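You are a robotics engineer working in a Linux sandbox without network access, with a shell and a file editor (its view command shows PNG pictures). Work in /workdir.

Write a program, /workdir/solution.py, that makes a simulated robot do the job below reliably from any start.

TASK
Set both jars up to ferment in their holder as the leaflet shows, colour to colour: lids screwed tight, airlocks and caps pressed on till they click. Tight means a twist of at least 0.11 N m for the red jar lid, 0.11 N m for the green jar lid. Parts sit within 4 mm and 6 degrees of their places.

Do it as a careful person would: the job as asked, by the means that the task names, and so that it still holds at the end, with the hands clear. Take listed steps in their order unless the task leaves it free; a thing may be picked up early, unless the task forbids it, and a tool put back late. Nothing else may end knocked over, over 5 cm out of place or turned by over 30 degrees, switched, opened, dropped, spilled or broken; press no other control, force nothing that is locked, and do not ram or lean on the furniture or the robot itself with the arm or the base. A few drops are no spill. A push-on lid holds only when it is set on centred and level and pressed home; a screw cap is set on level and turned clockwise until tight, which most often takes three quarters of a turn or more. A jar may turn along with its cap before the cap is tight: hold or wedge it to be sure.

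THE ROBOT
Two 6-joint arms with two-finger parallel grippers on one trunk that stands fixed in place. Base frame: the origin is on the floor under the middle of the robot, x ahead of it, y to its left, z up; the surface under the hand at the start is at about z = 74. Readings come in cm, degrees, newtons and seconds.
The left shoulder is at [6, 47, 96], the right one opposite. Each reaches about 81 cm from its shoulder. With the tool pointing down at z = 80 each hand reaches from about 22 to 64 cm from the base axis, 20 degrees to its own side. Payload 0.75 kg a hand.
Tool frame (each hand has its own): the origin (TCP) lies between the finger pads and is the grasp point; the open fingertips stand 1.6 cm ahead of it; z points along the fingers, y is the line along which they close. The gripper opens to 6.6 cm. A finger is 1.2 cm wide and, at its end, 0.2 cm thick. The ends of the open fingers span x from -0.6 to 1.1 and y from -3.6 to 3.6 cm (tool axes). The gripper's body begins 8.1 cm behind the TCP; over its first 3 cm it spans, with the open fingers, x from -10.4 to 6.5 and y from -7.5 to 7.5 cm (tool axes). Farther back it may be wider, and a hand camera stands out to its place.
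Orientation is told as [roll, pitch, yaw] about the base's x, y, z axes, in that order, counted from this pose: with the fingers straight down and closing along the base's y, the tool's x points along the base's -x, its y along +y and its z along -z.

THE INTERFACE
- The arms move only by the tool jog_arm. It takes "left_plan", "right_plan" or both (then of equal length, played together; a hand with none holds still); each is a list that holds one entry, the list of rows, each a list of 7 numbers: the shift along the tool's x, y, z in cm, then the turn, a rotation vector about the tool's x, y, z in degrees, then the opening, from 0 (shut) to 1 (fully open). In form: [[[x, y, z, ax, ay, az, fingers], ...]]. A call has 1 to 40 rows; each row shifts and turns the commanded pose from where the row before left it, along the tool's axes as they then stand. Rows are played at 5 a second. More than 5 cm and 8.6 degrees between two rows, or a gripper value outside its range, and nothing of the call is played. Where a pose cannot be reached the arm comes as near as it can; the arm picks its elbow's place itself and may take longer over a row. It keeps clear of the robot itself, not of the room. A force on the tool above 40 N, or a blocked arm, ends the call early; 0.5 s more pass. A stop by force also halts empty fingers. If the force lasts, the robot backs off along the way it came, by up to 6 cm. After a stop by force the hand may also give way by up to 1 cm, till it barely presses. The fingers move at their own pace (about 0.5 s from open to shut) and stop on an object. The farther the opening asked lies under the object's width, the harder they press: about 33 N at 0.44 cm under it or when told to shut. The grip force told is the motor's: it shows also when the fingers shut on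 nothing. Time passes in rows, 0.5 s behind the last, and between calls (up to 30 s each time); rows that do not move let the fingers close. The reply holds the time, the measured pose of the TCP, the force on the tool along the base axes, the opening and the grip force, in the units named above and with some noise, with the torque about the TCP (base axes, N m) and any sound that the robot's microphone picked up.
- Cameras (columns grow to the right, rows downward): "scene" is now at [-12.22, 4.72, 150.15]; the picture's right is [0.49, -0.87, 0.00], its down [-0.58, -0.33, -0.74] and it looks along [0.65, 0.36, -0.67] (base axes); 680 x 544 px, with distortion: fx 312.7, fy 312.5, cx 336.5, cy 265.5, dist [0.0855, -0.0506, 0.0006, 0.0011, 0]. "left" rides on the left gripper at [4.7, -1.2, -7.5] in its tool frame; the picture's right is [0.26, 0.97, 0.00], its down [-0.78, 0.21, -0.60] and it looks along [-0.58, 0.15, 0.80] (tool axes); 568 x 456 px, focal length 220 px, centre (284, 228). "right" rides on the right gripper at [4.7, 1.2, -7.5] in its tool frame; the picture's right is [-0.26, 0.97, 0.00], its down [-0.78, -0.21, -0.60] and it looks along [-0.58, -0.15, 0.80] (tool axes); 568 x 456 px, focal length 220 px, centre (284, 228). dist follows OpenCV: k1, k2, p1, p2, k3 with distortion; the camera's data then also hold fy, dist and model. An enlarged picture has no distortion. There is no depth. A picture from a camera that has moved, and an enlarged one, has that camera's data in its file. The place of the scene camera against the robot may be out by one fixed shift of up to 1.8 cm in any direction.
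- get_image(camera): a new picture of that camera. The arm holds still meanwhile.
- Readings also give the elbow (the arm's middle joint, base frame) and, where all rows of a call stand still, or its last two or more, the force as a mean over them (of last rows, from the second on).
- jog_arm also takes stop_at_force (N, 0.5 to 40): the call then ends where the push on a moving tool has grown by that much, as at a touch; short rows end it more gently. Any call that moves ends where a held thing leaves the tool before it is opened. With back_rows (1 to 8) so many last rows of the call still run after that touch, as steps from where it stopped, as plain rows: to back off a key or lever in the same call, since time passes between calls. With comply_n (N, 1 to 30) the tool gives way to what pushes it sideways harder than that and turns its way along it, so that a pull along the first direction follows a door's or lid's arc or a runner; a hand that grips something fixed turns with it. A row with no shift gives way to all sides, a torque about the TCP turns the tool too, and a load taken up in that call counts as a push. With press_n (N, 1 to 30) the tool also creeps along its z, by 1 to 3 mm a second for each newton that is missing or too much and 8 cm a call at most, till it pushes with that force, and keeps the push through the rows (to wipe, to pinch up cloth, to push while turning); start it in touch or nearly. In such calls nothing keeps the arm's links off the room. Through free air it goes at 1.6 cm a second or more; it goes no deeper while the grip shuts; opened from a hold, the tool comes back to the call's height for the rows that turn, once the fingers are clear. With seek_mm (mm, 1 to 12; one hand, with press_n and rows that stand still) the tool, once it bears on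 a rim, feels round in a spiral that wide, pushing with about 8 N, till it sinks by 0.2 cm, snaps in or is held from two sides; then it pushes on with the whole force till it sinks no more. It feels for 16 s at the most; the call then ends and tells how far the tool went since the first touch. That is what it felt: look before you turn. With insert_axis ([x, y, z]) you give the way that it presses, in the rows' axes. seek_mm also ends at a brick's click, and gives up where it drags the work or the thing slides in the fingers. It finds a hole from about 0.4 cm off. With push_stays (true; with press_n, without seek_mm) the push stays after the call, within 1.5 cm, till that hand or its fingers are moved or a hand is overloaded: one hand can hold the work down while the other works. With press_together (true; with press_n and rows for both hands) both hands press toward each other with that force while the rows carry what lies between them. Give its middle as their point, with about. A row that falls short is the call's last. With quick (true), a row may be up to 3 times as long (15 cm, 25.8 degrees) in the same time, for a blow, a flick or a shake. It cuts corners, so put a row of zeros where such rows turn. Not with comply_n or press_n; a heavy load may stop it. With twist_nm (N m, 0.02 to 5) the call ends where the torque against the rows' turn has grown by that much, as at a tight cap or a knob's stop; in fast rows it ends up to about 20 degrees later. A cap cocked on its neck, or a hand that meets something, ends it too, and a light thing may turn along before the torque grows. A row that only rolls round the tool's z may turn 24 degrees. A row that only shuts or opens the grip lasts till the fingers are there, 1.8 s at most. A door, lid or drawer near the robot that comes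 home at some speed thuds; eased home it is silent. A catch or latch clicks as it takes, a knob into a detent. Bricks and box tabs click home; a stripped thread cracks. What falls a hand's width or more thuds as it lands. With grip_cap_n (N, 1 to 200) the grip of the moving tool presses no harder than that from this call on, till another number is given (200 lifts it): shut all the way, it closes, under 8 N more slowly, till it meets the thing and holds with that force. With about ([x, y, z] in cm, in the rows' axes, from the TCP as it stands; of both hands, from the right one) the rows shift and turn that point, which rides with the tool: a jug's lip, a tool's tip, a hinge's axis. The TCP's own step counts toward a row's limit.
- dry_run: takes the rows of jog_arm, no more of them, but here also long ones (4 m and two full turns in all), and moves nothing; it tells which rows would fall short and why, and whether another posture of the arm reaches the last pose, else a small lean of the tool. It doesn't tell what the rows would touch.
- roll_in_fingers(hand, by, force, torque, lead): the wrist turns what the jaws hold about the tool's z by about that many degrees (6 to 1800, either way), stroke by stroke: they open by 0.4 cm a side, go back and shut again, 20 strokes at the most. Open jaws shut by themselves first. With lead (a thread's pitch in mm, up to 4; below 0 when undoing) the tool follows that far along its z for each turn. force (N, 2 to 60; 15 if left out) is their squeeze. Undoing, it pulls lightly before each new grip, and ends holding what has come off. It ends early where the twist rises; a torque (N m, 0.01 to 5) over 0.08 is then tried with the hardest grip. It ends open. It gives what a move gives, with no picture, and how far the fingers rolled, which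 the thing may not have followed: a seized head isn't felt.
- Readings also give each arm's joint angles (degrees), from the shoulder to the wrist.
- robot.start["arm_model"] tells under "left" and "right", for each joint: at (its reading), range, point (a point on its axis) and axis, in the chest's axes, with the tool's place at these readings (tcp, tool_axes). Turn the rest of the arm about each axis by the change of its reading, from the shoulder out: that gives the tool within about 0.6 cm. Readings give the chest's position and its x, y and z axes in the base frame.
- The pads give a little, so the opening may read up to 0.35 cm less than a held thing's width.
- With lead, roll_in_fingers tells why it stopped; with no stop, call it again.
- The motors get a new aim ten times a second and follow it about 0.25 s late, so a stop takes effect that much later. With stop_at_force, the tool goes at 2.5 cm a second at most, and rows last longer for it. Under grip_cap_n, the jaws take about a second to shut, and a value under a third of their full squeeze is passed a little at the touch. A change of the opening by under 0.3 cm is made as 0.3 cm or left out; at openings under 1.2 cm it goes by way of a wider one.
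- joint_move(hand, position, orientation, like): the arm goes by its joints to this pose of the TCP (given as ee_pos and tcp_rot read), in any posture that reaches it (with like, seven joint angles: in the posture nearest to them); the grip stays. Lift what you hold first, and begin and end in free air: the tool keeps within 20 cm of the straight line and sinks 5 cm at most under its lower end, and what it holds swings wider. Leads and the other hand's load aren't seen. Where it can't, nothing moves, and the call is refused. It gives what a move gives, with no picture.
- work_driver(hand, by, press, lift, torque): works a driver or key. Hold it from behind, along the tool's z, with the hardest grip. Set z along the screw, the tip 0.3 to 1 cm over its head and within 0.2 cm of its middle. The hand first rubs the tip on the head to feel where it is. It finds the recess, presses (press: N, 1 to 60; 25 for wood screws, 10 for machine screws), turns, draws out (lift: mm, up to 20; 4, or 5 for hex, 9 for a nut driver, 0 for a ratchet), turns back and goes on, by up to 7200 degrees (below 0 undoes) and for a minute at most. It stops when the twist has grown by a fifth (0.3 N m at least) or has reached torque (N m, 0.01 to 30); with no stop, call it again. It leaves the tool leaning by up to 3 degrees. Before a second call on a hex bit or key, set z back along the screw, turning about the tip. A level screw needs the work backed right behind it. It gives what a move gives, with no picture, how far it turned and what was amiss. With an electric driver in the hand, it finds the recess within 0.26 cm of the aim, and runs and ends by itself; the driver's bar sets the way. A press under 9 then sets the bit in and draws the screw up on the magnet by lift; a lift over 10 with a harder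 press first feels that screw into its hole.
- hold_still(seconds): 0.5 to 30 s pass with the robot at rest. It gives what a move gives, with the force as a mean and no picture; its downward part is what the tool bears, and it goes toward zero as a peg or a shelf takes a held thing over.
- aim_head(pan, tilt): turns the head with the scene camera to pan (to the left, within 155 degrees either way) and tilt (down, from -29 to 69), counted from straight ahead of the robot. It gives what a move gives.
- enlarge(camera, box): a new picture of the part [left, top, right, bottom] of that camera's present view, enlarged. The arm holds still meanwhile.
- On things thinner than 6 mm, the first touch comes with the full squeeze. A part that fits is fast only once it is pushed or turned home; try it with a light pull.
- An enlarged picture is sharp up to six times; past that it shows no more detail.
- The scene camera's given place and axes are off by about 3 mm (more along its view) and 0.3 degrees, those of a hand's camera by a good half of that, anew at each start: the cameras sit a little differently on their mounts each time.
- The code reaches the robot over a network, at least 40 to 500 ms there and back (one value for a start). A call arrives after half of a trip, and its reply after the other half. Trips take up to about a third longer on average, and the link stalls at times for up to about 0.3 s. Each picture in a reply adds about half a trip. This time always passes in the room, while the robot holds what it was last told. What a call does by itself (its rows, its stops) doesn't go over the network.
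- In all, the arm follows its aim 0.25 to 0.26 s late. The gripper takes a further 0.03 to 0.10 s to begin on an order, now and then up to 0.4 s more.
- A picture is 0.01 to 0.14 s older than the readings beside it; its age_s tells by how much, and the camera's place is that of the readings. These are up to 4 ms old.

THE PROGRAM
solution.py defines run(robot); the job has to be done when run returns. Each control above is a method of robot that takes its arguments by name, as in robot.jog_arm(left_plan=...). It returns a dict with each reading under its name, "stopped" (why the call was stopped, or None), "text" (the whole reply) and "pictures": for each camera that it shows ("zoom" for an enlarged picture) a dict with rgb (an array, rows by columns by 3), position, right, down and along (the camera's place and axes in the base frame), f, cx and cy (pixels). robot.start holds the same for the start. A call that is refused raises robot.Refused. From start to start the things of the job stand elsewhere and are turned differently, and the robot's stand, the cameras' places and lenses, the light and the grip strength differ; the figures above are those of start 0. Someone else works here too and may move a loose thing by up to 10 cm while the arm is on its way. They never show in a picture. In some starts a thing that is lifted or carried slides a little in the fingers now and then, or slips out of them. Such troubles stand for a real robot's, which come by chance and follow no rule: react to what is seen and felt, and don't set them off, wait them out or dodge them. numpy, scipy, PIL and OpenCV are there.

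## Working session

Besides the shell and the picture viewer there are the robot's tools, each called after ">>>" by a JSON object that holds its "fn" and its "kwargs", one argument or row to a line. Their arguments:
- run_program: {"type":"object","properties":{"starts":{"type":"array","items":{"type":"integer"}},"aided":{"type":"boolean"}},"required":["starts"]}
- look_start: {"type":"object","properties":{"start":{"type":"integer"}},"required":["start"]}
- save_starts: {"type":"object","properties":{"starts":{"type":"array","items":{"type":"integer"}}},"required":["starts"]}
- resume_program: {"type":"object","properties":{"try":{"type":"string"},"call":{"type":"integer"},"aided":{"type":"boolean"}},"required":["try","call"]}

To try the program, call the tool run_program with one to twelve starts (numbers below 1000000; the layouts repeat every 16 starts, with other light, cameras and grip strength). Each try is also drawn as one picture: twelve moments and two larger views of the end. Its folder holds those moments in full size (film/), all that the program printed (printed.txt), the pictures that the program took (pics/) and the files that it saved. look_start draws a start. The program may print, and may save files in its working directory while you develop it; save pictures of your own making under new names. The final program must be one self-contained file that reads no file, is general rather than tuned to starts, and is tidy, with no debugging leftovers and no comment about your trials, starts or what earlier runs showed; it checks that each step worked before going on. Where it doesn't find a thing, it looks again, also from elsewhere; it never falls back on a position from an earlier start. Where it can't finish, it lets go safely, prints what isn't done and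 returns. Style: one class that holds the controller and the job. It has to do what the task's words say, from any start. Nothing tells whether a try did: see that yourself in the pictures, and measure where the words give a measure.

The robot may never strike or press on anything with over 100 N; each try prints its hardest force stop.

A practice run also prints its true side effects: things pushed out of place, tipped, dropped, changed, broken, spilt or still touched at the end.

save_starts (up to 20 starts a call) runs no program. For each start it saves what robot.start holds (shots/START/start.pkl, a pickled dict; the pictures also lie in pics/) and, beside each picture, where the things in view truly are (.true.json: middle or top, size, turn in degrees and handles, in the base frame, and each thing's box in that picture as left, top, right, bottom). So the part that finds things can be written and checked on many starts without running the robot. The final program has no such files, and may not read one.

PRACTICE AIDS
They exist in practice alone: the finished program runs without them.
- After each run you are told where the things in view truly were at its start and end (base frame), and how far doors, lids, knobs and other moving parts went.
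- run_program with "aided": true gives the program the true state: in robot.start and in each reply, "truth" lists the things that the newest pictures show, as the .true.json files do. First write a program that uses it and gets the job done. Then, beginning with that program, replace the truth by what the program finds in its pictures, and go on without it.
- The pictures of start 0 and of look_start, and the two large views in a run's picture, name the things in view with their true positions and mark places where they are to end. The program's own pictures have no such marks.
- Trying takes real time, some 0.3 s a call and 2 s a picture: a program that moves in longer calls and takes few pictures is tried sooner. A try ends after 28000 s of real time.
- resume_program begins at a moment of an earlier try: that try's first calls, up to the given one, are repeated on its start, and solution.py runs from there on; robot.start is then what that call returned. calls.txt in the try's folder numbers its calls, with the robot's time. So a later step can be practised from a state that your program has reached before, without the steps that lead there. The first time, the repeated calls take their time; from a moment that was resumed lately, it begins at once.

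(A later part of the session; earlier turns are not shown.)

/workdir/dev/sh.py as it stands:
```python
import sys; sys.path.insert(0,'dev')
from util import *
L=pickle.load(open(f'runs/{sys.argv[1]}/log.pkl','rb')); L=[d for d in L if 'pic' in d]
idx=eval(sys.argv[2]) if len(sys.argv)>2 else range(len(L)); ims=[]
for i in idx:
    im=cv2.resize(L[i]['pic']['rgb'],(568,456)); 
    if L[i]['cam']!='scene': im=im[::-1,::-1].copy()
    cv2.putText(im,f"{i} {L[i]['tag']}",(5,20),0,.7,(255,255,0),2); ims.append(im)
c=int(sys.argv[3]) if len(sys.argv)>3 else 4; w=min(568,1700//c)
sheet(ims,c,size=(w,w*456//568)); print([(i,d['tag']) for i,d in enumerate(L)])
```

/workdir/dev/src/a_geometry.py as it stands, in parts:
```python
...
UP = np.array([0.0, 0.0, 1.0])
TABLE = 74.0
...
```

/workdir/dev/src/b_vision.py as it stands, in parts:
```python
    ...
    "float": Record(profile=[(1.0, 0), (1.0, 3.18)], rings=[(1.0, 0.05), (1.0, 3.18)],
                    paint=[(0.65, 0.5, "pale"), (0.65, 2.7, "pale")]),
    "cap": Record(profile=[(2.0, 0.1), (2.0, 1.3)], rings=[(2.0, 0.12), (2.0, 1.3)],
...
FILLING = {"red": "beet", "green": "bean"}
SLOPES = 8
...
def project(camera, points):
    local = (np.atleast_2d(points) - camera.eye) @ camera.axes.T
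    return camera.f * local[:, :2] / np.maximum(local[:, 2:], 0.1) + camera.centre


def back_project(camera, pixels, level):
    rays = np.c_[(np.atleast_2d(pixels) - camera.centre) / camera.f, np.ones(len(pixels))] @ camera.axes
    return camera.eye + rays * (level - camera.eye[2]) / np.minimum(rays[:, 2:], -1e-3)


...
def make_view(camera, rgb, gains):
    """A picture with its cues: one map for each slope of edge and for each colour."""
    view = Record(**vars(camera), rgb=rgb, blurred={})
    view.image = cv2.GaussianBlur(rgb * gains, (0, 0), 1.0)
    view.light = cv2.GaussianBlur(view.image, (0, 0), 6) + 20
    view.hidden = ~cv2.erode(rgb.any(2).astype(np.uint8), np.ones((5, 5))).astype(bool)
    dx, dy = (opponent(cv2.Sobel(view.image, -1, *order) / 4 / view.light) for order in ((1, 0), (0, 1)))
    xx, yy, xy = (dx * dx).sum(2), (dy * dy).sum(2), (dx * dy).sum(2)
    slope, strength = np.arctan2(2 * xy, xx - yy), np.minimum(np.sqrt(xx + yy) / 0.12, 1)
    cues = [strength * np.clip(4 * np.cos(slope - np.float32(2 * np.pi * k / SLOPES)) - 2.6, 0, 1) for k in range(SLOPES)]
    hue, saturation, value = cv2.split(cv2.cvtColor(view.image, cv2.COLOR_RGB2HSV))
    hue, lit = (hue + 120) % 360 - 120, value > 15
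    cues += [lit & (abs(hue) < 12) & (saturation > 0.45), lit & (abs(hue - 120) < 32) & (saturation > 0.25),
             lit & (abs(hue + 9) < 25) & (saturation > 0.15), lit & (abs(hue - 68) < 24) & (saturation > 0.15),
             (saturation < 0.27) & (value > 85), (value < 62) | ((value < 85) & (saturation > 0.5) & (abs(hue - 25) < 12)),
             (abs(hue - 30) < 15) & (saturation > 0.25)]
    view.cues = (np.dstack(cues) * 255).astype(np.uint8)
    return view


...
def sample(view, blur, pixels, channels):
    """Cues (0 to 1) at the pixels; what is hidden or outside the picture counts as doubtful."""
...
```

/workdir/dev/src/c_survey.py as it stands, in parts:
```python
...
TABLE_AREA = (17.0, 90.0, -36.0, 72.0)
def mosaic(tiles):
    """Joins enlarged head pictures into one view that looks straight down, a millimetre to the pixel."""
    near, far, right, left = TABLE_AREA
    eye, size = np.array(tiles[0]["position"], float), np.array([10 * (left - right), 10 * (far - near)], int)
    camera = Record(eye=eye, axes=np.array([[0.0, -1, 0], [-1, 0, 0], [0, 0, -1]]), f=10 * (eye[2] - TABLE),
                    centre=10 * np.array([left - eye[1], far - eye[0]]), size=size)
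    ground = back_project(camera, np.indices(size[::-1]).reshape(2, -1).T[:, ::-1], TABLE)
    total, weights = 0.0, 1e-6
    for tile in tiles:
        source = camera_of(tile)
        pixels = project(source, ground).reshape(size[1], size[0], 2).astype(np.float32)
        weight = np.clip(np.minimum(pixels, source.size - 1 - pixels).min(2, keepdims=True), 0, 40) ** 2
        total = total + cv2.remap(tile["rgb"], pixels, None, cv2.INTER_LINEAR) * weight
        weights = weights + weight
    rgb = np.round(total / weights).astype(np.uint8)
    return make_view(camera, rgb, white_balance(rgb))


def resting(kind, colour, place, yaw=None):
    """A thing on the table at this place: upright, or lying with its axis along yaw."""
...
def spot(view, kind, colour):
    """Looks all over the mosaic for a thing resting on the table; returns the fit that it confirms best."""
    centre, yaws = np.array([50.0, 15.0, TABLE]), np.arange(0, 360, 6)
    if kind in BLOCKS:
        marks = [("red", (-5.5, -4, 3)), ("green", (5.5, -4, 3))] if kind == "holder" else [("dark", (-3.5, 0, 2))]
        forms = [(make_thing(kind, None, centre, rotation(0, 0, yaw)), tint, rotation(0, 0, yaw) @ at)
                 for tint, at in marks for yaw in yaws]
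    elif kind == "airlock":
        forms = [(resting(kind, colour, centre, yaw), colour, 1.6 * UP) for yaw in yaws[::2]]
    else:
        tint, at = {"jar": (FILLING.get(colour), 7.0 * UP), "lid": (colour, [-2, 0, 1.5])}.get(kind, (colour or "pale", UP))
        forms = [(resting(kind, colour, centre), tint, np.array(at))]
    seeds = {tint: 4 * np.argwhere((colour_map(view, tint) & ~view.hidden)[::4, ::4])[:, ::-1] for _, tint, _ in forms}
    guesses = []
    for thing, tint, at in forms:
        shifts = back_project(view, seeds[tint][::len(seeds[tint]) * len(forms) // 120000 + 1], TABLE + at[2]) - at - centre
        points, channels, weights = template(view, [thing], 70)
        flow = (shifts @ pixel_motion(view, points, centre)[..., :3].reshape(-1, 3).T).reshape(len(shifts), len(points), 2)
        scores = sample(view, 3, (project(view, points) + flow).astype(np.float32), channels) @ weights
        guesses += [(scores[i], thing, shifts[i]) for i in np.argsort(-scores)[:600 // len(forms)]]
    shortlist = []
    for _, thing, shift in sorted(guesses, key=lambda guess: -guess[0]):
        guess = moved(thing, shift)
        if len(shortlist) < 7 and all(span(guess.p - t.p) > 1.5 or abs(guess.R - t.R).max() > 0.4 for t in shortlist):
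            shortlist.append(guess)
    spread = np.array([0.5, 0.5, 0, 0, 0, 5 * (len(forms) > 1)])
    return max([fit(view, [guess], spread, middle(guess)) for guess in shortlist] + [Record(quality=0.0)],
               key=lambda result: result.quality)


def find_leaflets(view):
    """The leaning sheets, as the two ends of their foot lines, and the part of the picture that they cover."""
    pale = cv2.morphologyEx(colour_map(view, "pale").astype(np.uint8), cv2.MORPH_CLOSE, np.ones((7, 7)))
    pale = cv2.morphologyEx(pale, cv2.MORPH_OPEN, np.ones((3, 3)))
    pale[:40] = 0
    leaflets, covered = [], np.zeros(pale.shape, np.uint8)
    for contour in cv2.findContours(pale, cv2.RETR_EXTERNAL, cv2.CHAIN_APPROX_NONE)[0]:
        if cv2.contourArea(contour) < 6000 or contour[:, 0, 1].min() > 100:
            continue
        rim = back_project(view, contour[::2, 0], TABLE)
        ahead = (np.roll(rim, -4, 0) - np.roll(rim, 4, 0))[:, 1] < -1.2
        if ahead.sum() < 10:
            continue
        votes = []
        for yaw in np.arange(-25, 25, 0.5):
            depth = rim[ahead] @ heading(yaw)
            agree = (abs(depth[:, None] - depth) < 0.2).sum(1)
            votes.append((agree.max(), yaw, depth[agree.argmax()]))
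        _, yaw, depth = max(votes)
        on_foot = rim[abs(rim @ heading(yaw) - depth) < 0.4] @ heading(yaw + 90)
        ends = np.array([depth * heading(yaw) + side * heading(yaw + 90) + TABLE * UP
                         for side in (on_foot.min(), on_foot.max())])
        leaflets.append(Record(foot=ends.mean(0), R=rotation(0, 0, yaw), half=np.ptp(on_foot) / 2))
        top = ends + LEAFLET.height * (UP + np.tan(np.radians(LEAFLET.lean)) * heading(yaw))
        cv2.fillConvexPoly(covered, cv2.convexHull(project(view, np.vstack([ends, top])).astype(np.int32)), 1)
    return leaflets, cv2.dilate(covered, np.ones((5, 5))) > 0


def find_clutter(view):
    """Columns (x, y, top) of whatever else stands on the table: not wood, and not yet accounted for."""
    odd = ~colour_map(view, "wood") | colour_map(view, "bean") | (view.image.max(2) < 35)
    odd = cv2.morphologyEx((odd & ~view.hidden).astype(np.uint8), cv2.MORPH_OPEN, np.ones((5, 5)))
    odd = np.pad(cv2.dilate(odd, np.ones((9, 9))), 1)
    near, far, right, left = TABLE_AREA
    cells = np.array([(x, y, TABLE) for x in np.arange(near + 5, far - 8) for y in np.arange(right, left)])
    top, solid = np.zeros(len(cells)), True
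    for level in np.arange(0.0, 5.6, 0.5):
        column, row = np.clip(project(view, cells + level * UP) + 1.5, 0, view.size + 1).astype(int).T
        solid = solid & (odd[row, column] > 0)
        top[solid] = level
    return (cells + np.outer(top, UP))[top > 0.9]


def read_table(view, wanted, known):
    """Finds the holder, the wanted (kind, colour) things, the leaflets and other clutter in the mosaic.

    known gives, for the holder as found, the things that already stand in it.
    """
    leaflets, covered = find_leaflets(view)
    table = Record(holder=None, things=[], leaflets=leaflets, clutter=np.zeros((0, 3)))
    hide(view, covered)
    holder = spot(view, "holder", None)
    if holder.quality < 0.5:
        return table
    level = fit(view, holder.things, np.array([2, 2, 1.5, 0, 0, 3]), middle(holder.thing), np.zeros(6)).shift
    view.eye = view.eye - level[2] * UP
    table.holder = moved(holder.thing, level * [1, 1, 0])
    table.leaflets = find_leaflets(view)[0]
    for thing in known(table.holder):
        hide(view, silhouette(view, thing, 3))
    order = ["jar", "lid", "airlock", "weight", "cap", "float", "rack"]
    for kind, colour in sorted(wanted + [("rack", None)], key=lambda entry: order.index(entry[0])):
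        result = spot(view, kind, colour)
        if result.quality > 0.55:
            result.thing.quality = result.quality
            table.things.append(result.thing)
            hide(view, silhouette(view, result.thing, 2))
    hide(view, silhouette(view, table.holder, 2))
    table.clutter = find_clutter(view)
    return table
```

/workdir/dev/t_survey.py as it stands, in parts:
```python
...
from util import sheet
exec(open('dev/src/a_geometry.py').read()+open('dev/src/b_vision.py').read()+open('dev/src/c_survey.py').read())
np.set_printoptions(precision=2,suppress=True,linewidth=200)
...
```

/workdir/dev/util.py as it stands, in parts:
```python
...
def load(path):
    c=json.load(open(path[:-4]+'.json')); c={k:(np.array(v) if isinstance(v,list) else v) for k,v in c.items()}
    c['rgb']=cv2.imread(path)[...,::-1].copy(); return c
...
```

```bash
cd /workdir; python - <<'EOF'
s=open('dev/src/b_vision.py').read()
s=s.replace("(value < 62) | ((value < 85) & (saturation > 0.5) & (abs(hue - 25) < 12)),","value < np.maximum(62, 0.5 * view.light.max(2)),")
open('dev/src/b_vision.py','w').write(s)
s=open('dev/src/c_survey.py').read()
s=s.replace('''        scores = sample(view, 3, (project(view, points) + flow).astype(np.float32), channels) @ weights
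''','''        cues = sample(view, 3, (project(view, points) + flow).astype(np.float32), channels) * weights
        scores = cues[:, channels < SLOPES].sum(1) * (0.1 + cues[:, channels >= SLOPES].sum(1))
''')
s=s.replace('''        rim = back_project(view, contour[::2, 0], TABLE)
        ahead = (np.roll(rim, -4, 0) - np.roll(rim, 4, 0))[:, 1] < -1.2
        if ahead.sum() < 10:
''','''        column, row = contour[::2, 0].T
        rim = back_project(view, contour[::2, 0], TABLE)
        ahead = (np.roll(rim, -4, 0) - np.roll(rim, 4, 0))[:, 1] < -1.2
        ahead &= view.cues[row, column, :SLOPES].max(1) > 240
        if ahead.sum() < 20:
''').replace('result.quality > 0.55','result.quality > 0.6')
open('dev/src/c_survey.py','w').write(s)
EOF
python dev/t_survey.py 'range(16)' | sed 's/array//g; s/lid0.9. //g; s/cap0.9. //g; s/wei0.9. //g'
```

```text
0 4.2s n12 dz-0.2 [ 1.18 -1.31] [0.11 0.11]  hol0.00 jar0.70 jar0.86 air0.91(90) air0.90(-0) flo0.79 rack?0.97 [(([63., 26.]), -8, 42)]
1 4.2s n12 dz-0.4 [-0.78 -1.03] [0.08 0.06]  hol0.00 jar0.84 jar0.84 air0.94(1) air0.92(0) flo0.87 rack?0.97 [(([74.,  4.]), 7, 42), (([72., 67.]), 3, 8)]
2 4.0s n13 dz0.1 [-0.52 -0.33] [0.04 0.07]  hol0.00 jar0.89 jar0.81 air0.90(1) air0.83(-2) flo0.91 flo0.90 rack?0.97 [(([66., 10.]), -5, 42), (([62., 63.]), 1, 18)]
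3 4.4s n13 dz0.8 [ 0.53 -0.82] [0.04 0.09]  hol0.00 jar0.83 jar0.81 air0.92(-0) air0.91(1) flo0.90 flo0.89 rack?0.97 [(([62.,  2.]), 1, 42), (([63., 66.]), 2, 14)]
4 4.2s n13 dz-0.1 [ 1.26 -0.97] [0.05 0.05]  hol0.00 jar0.82 jar0.86 air0.94(90) air0.89(-1) flo0.90 flo0.85 rack?0.97 [(([66., 11.]), -6, 42), (([64., 62.]), 1, 19)]
5 4.3s n13 dz-0.6 [-0.34 -1.32] [0.12 0.08]  hol0.00 jar0.73 jar0.87 air0.85(1) air0.76(2) flo0.98 flo0.98 rack?0.95 [(([62., 67.]), 3, 9), (([64., 11.]), 4, 43)]
6 4.2s n12 dz0.1 [1.19 0.03] [0.08 0.04]  hol0.00 jar0.85 jar0.80 air0.93(-1) air0.77(-0) flo0.85 rack?0.97 [(([59., 66.]), 2, 13), (([60.,  5.]), -8, 42)]
7 4.5s n13 dz-0.5 [1.16 0.82] [0.08 0.04]  hol0.00 jar0.73 jar0.78 air0.91(1) air0.89(0) wei0.89 flo0.97 flo0.90 rack?0.97 [(([73., 21.]), -2, 42)]
8 4.3s n13 dz0.8 [-0.42 -0.75] [0.14 0.09]  hol0.00 jar0.66 jar0.82 air0.92(0) air0.91(-0) flo0.87 flo0.85 rack?0.97 [(([67., 20.]), -3, 43), (([68., 66.]), 2, 14)]
9 4.2s n13 dz0.3 [-1.05 -0.91] [0.16 0.08]  hol0.00 jar0.86 jar0.85 air0.87(0) air0.88(-1) flo0.97 flo0.87 rack?0.96 [(([73., -3.]), 1, 43), (([71., 63.]), 2, 19)]
10 4.5s n13 dz-0.3 [-1.43  0.06] [0.14 0.08]  hol0.00 jar0.85 jar0.81 air0.93(-0) air0.89(-1) flo0.89 flo0.86 rack?0.97 [(([57., 65.]), 1, 12), (([55., 10.]), 0, 42)]
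11 4.4s n13 dz-0.1 [-0.54 -0.85] [0.12 0.07]  hol0.00 jar0.78 jar0.84 lid0.82 air0.88(1) air0.89(92) flo0.87 flo0.85 rack?0.97 [(([63.,  5.]), 2, 42), (([62., 65.]), 2, 13)]
12 4.4s n13 dz-0.7 [0.18 1.14] [0.13 0.05]  hol0.00 jar0.85 jar0.71 air0.94(-1) air0.91(-0) flo0.90 flo0.89 rack?0.97 [(([63., 66.]), 2, 11), (([63., 17.]), 4, 42)]
13 4.6s n13 dz0.2 [0.15 1.14] [0.12 0.07]  hol0.00 jar0.69 jar0.80 air0.87(-0) air0.91(-0) flo0.97 flo0.84 rack?0.97 [(([69., 14.]), -4, 46), (([68., 66.]), 2, 12)]
14 4.6s n13 dz0.6 [ 0.56 -0.16] [0.07 0.07]  hol0.00 jar0.82 jar0.80 air0.93(0) air0.90(0) flo0.89 flo0.87 rack?0.97 [(([63., 11.]), 6, 42), (([63., 66.]), 1, 13)]
15 4.9s n13 dz0.5 [-1.07 -1.14] [0.15 0.08]  hol0.00 jar0.86 jar0.76 air0.85(-1) air0.88(-1) wei0.87 flo0.88 flo0.86 rack?0.97 [(([67., 68.]), 2, 9), (([66., 16.]), -3, 43)]
```

View /workdir/pics/a.png

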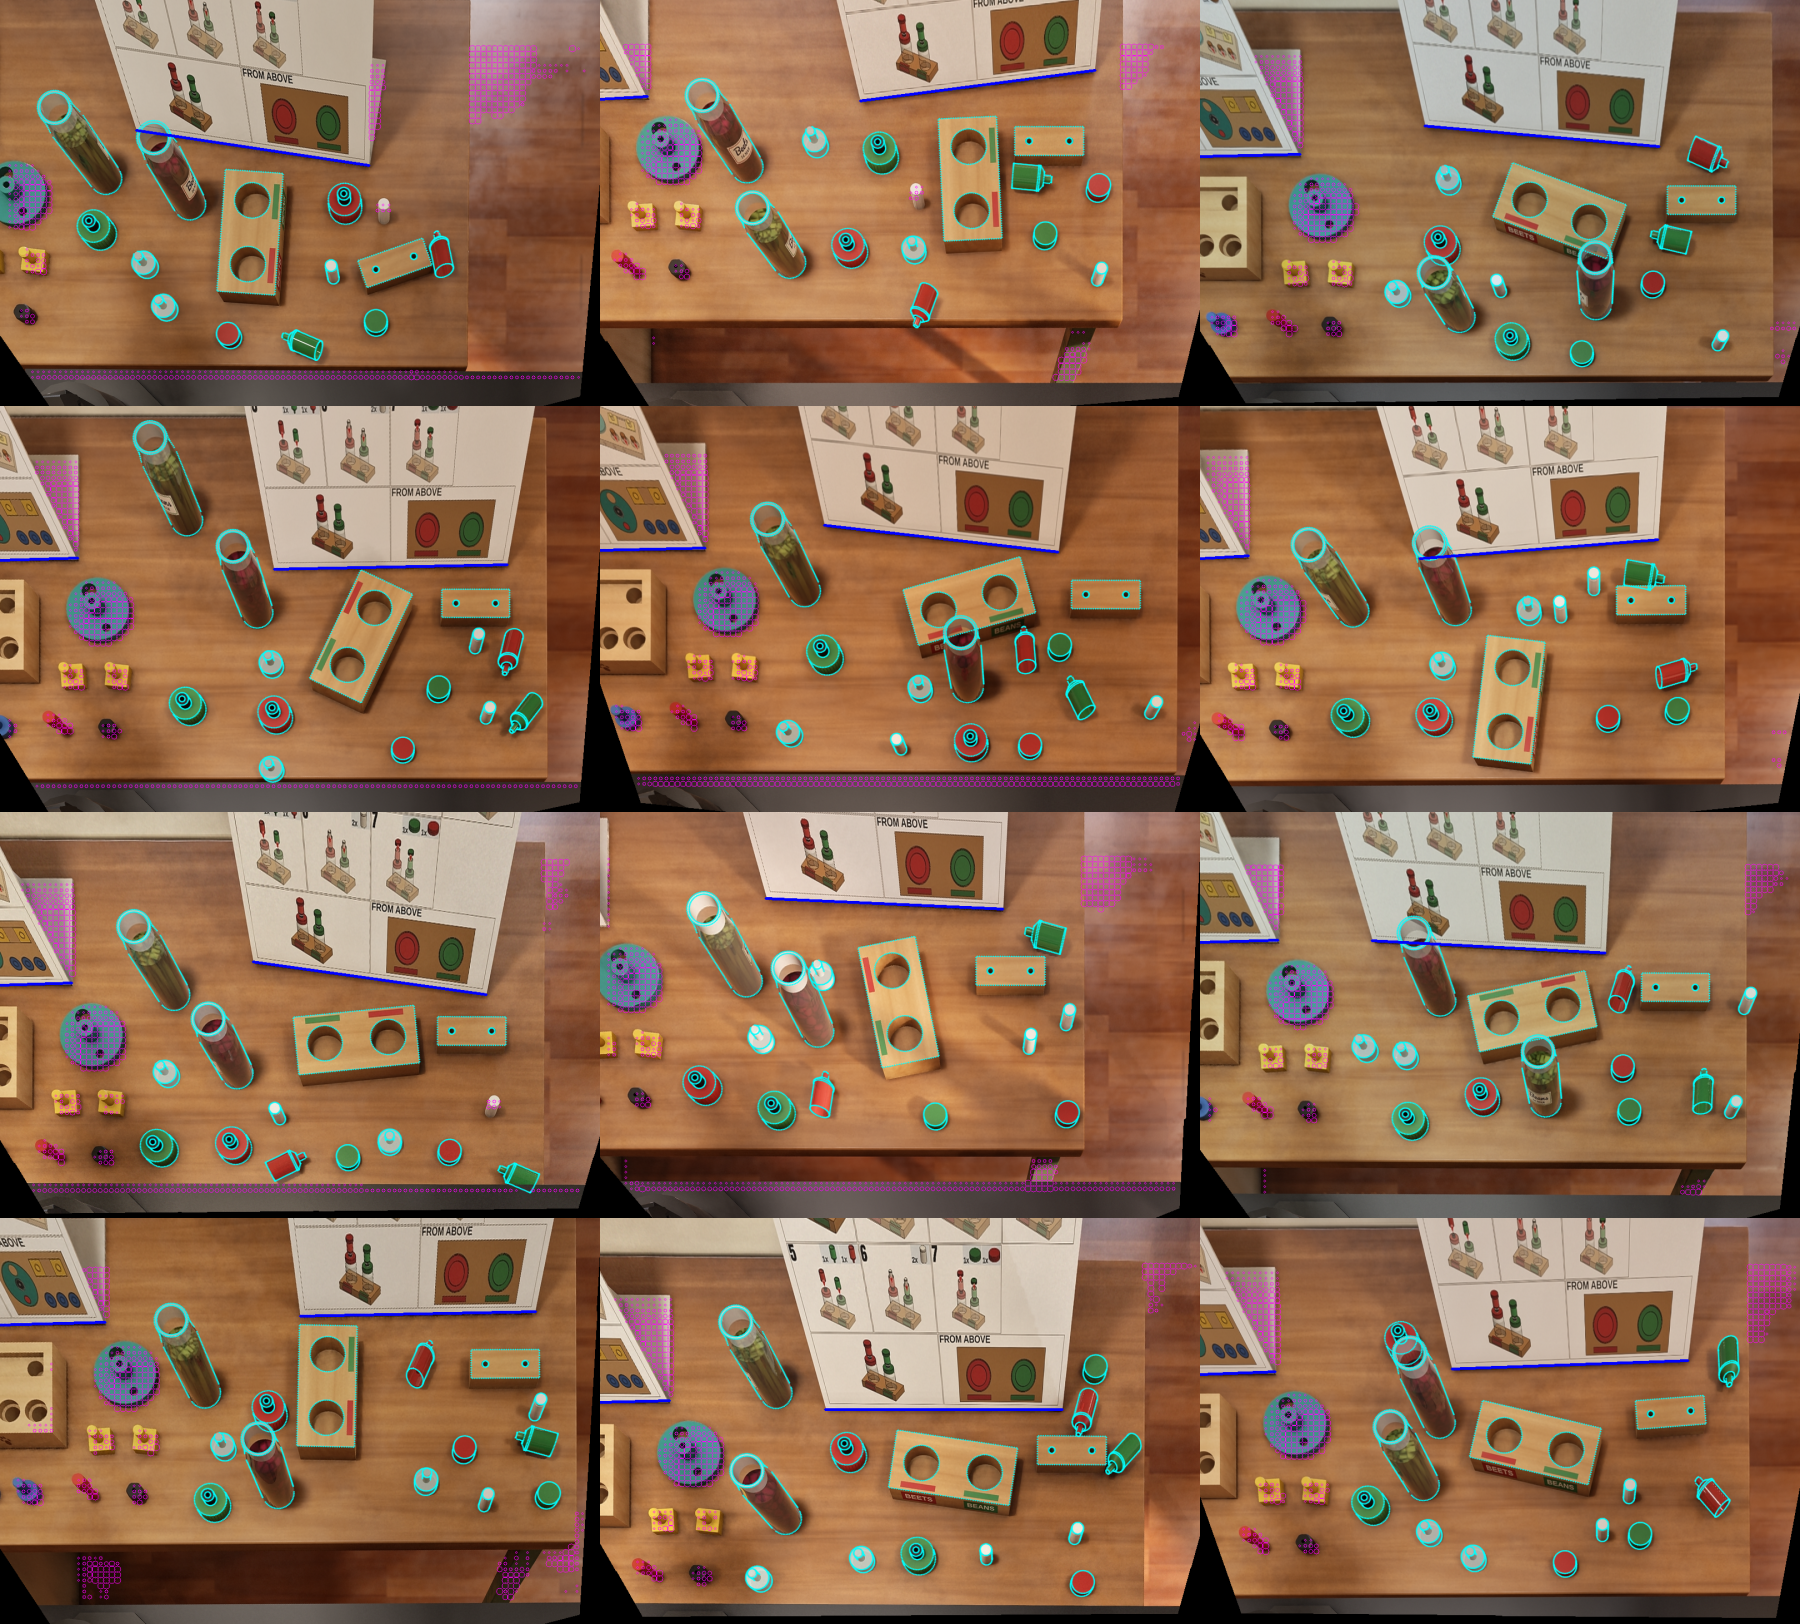

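```bash
cd /workdir; python - <<'EOF'
s=open('dev/src/b_vision.py').read()
s=s.replace('paint=[(0.65, 0.5, "pale"), (0.65, 2.7, "pale")]','paint=[(0.4, 1.4, "pale"), (0.6, 3.1, "pale"), (0.3, 3.1, "pale")]')
open('dev/src/b_vision.py','w').write(s)
s=open('dev/src/c_survey.py').read()
s=s.replace('''        tint, at = {"jar": (FILLING.get(colour), 7.0 * UP), "lid": (colour, [-2, 0, 1.5])}.get(kind, (colour or "pale", UP))
        forms = [(resting(kind, colour, centre), tint, np.array(at))]
''','''        at = {"jar": (0, 0, 7), "lid": (-2, 0, 1.5), "float": (0, 0, 3.1)}.get(kind, (0, 0, 1.2))
        forms = [(resting(kind, colour, centre), FILLING[colour] if kind == "jar" else colour or "pale", np.array(at))]
''').replace('cues = sample(view, 3, (project','cues = sample(view, 3 if len(forms) > 1 else 1.5, (project')
s=s.replace('''def find_clutter(view):
    """Columns (x, y, top) of whatever else stands on the table: not wood, and not yet accounted for."""''','''def find_clutter(view, things):
    """Columns (x, y, top) of whatever else stands among or beyond the things: not wood, and not accounted for."""''')
s=s.replace('''    near, far, right, left = TABLE_AREA
    cells = np.array([(x, y, TABLE) for x in np.arange(near + 5, far - 8) for y in np.arange(right, left)])
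''','''    near, right, _ = np.min([thing.p for thing in things], axis=0)
    cells = np.array([(x, y, TABLE) for x in np.arange(max(near, 26), 80) for y in np.arange(right, TABLE_AREA[3])])
''').replace('find_clutter(view)\n','find_clutter(view, table.things + [table.holder])\n')
open('dev/src/c_survey.py','w').write(s)
EOF
python dev/t_survey.py 'range(16)' | cut -c1-50; python - <<'EOF'
import sys; sys.path.insert(0,'/workdir/dev')
from util import *
import lib0
L=[d for d in pickle.load(open('/workdir/runs/018_start0/log.pkl','rb')) if 'pic' in d]
print([(i,d['tag'],d['cam'],d['pic']['f'],d['left_opening']) for i,d in enumerate(L)])
EOF
python dev/sh.py 018_start0 'range(len(L))' 5 >/dev/null
```

```text
0 4.2s n13 dz-0.2 [ 1.18 -1.34] [0.11 0.1 ]  hol0.
1 4.4s n13 dz-0.4 [-0.79 -1.03] [0.07 0.06]  hol0.
2 4.4s n13 dz0.1 [-0.54 -0.33] [0.04 0.07]  hol0.0
3 4.1s n13 dz0.8 [ 0.53 -0.82] [0.04 0.09]  hol0.0
4 4.1s n13 dz-0.1 [ 1.26 -0.97] [0.05 0.05]  hol0.
5 3.9s n13 dz-0.6 [-0.35 -1.32] [0.11 0.07]  hol0.
6 4.1s n13 dz0.1 [1.19 0.02] [0.08 0.04]  hol0.00 
7 4.2s n13 dz-0.5 [1.16 0.82] [0.08 0.04]  hol0.00
8 3.8s n13 dz0.8 [-0.42 -0.75] [0.14 0.09]  hol0.0
9 3.8s n13 dz0.3 [-1.05 -0.91] [0.16 0.08]  hol0.0
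10 4.0s n13 dz-0.3 [-1.44  0.06] [0.14 0.08]  hol0
11 4.3s n12 dz-0.1 [-0.54 -0.86] [0.12 0.07]  hol0
12 4.0s n13 dz-0.7 [0.18 1.14] [0.13 0.06]  hol0.0
13 4.2s n13 dz0.2 [0.16 1.14] [0.12 0.07]  hol0.00
14 4.1s n13 dz0.6 [ 0.57 -0.16] [0.08 0.07]  hol0.
15 4.1s n13 dz0.5 [-1.07 -1.14] [0.14 0.08]  hol0.
[(0, '', 'scene', 312.7, 6.6), (1, 'green airlock cap', 'right', 220.2, 3.86), (2, 'green airlock cap', 'right', 631.6, 3.86), (3, 'airlock float', 'right', 220.2, 1.82), (4, 'airlock float', 'right', 601.3, 1.82), (5, 'red jar lid', 'right', 220.2, 5.64), (6, 'red jar lid', 'right', 656.3, 5.64)]
```

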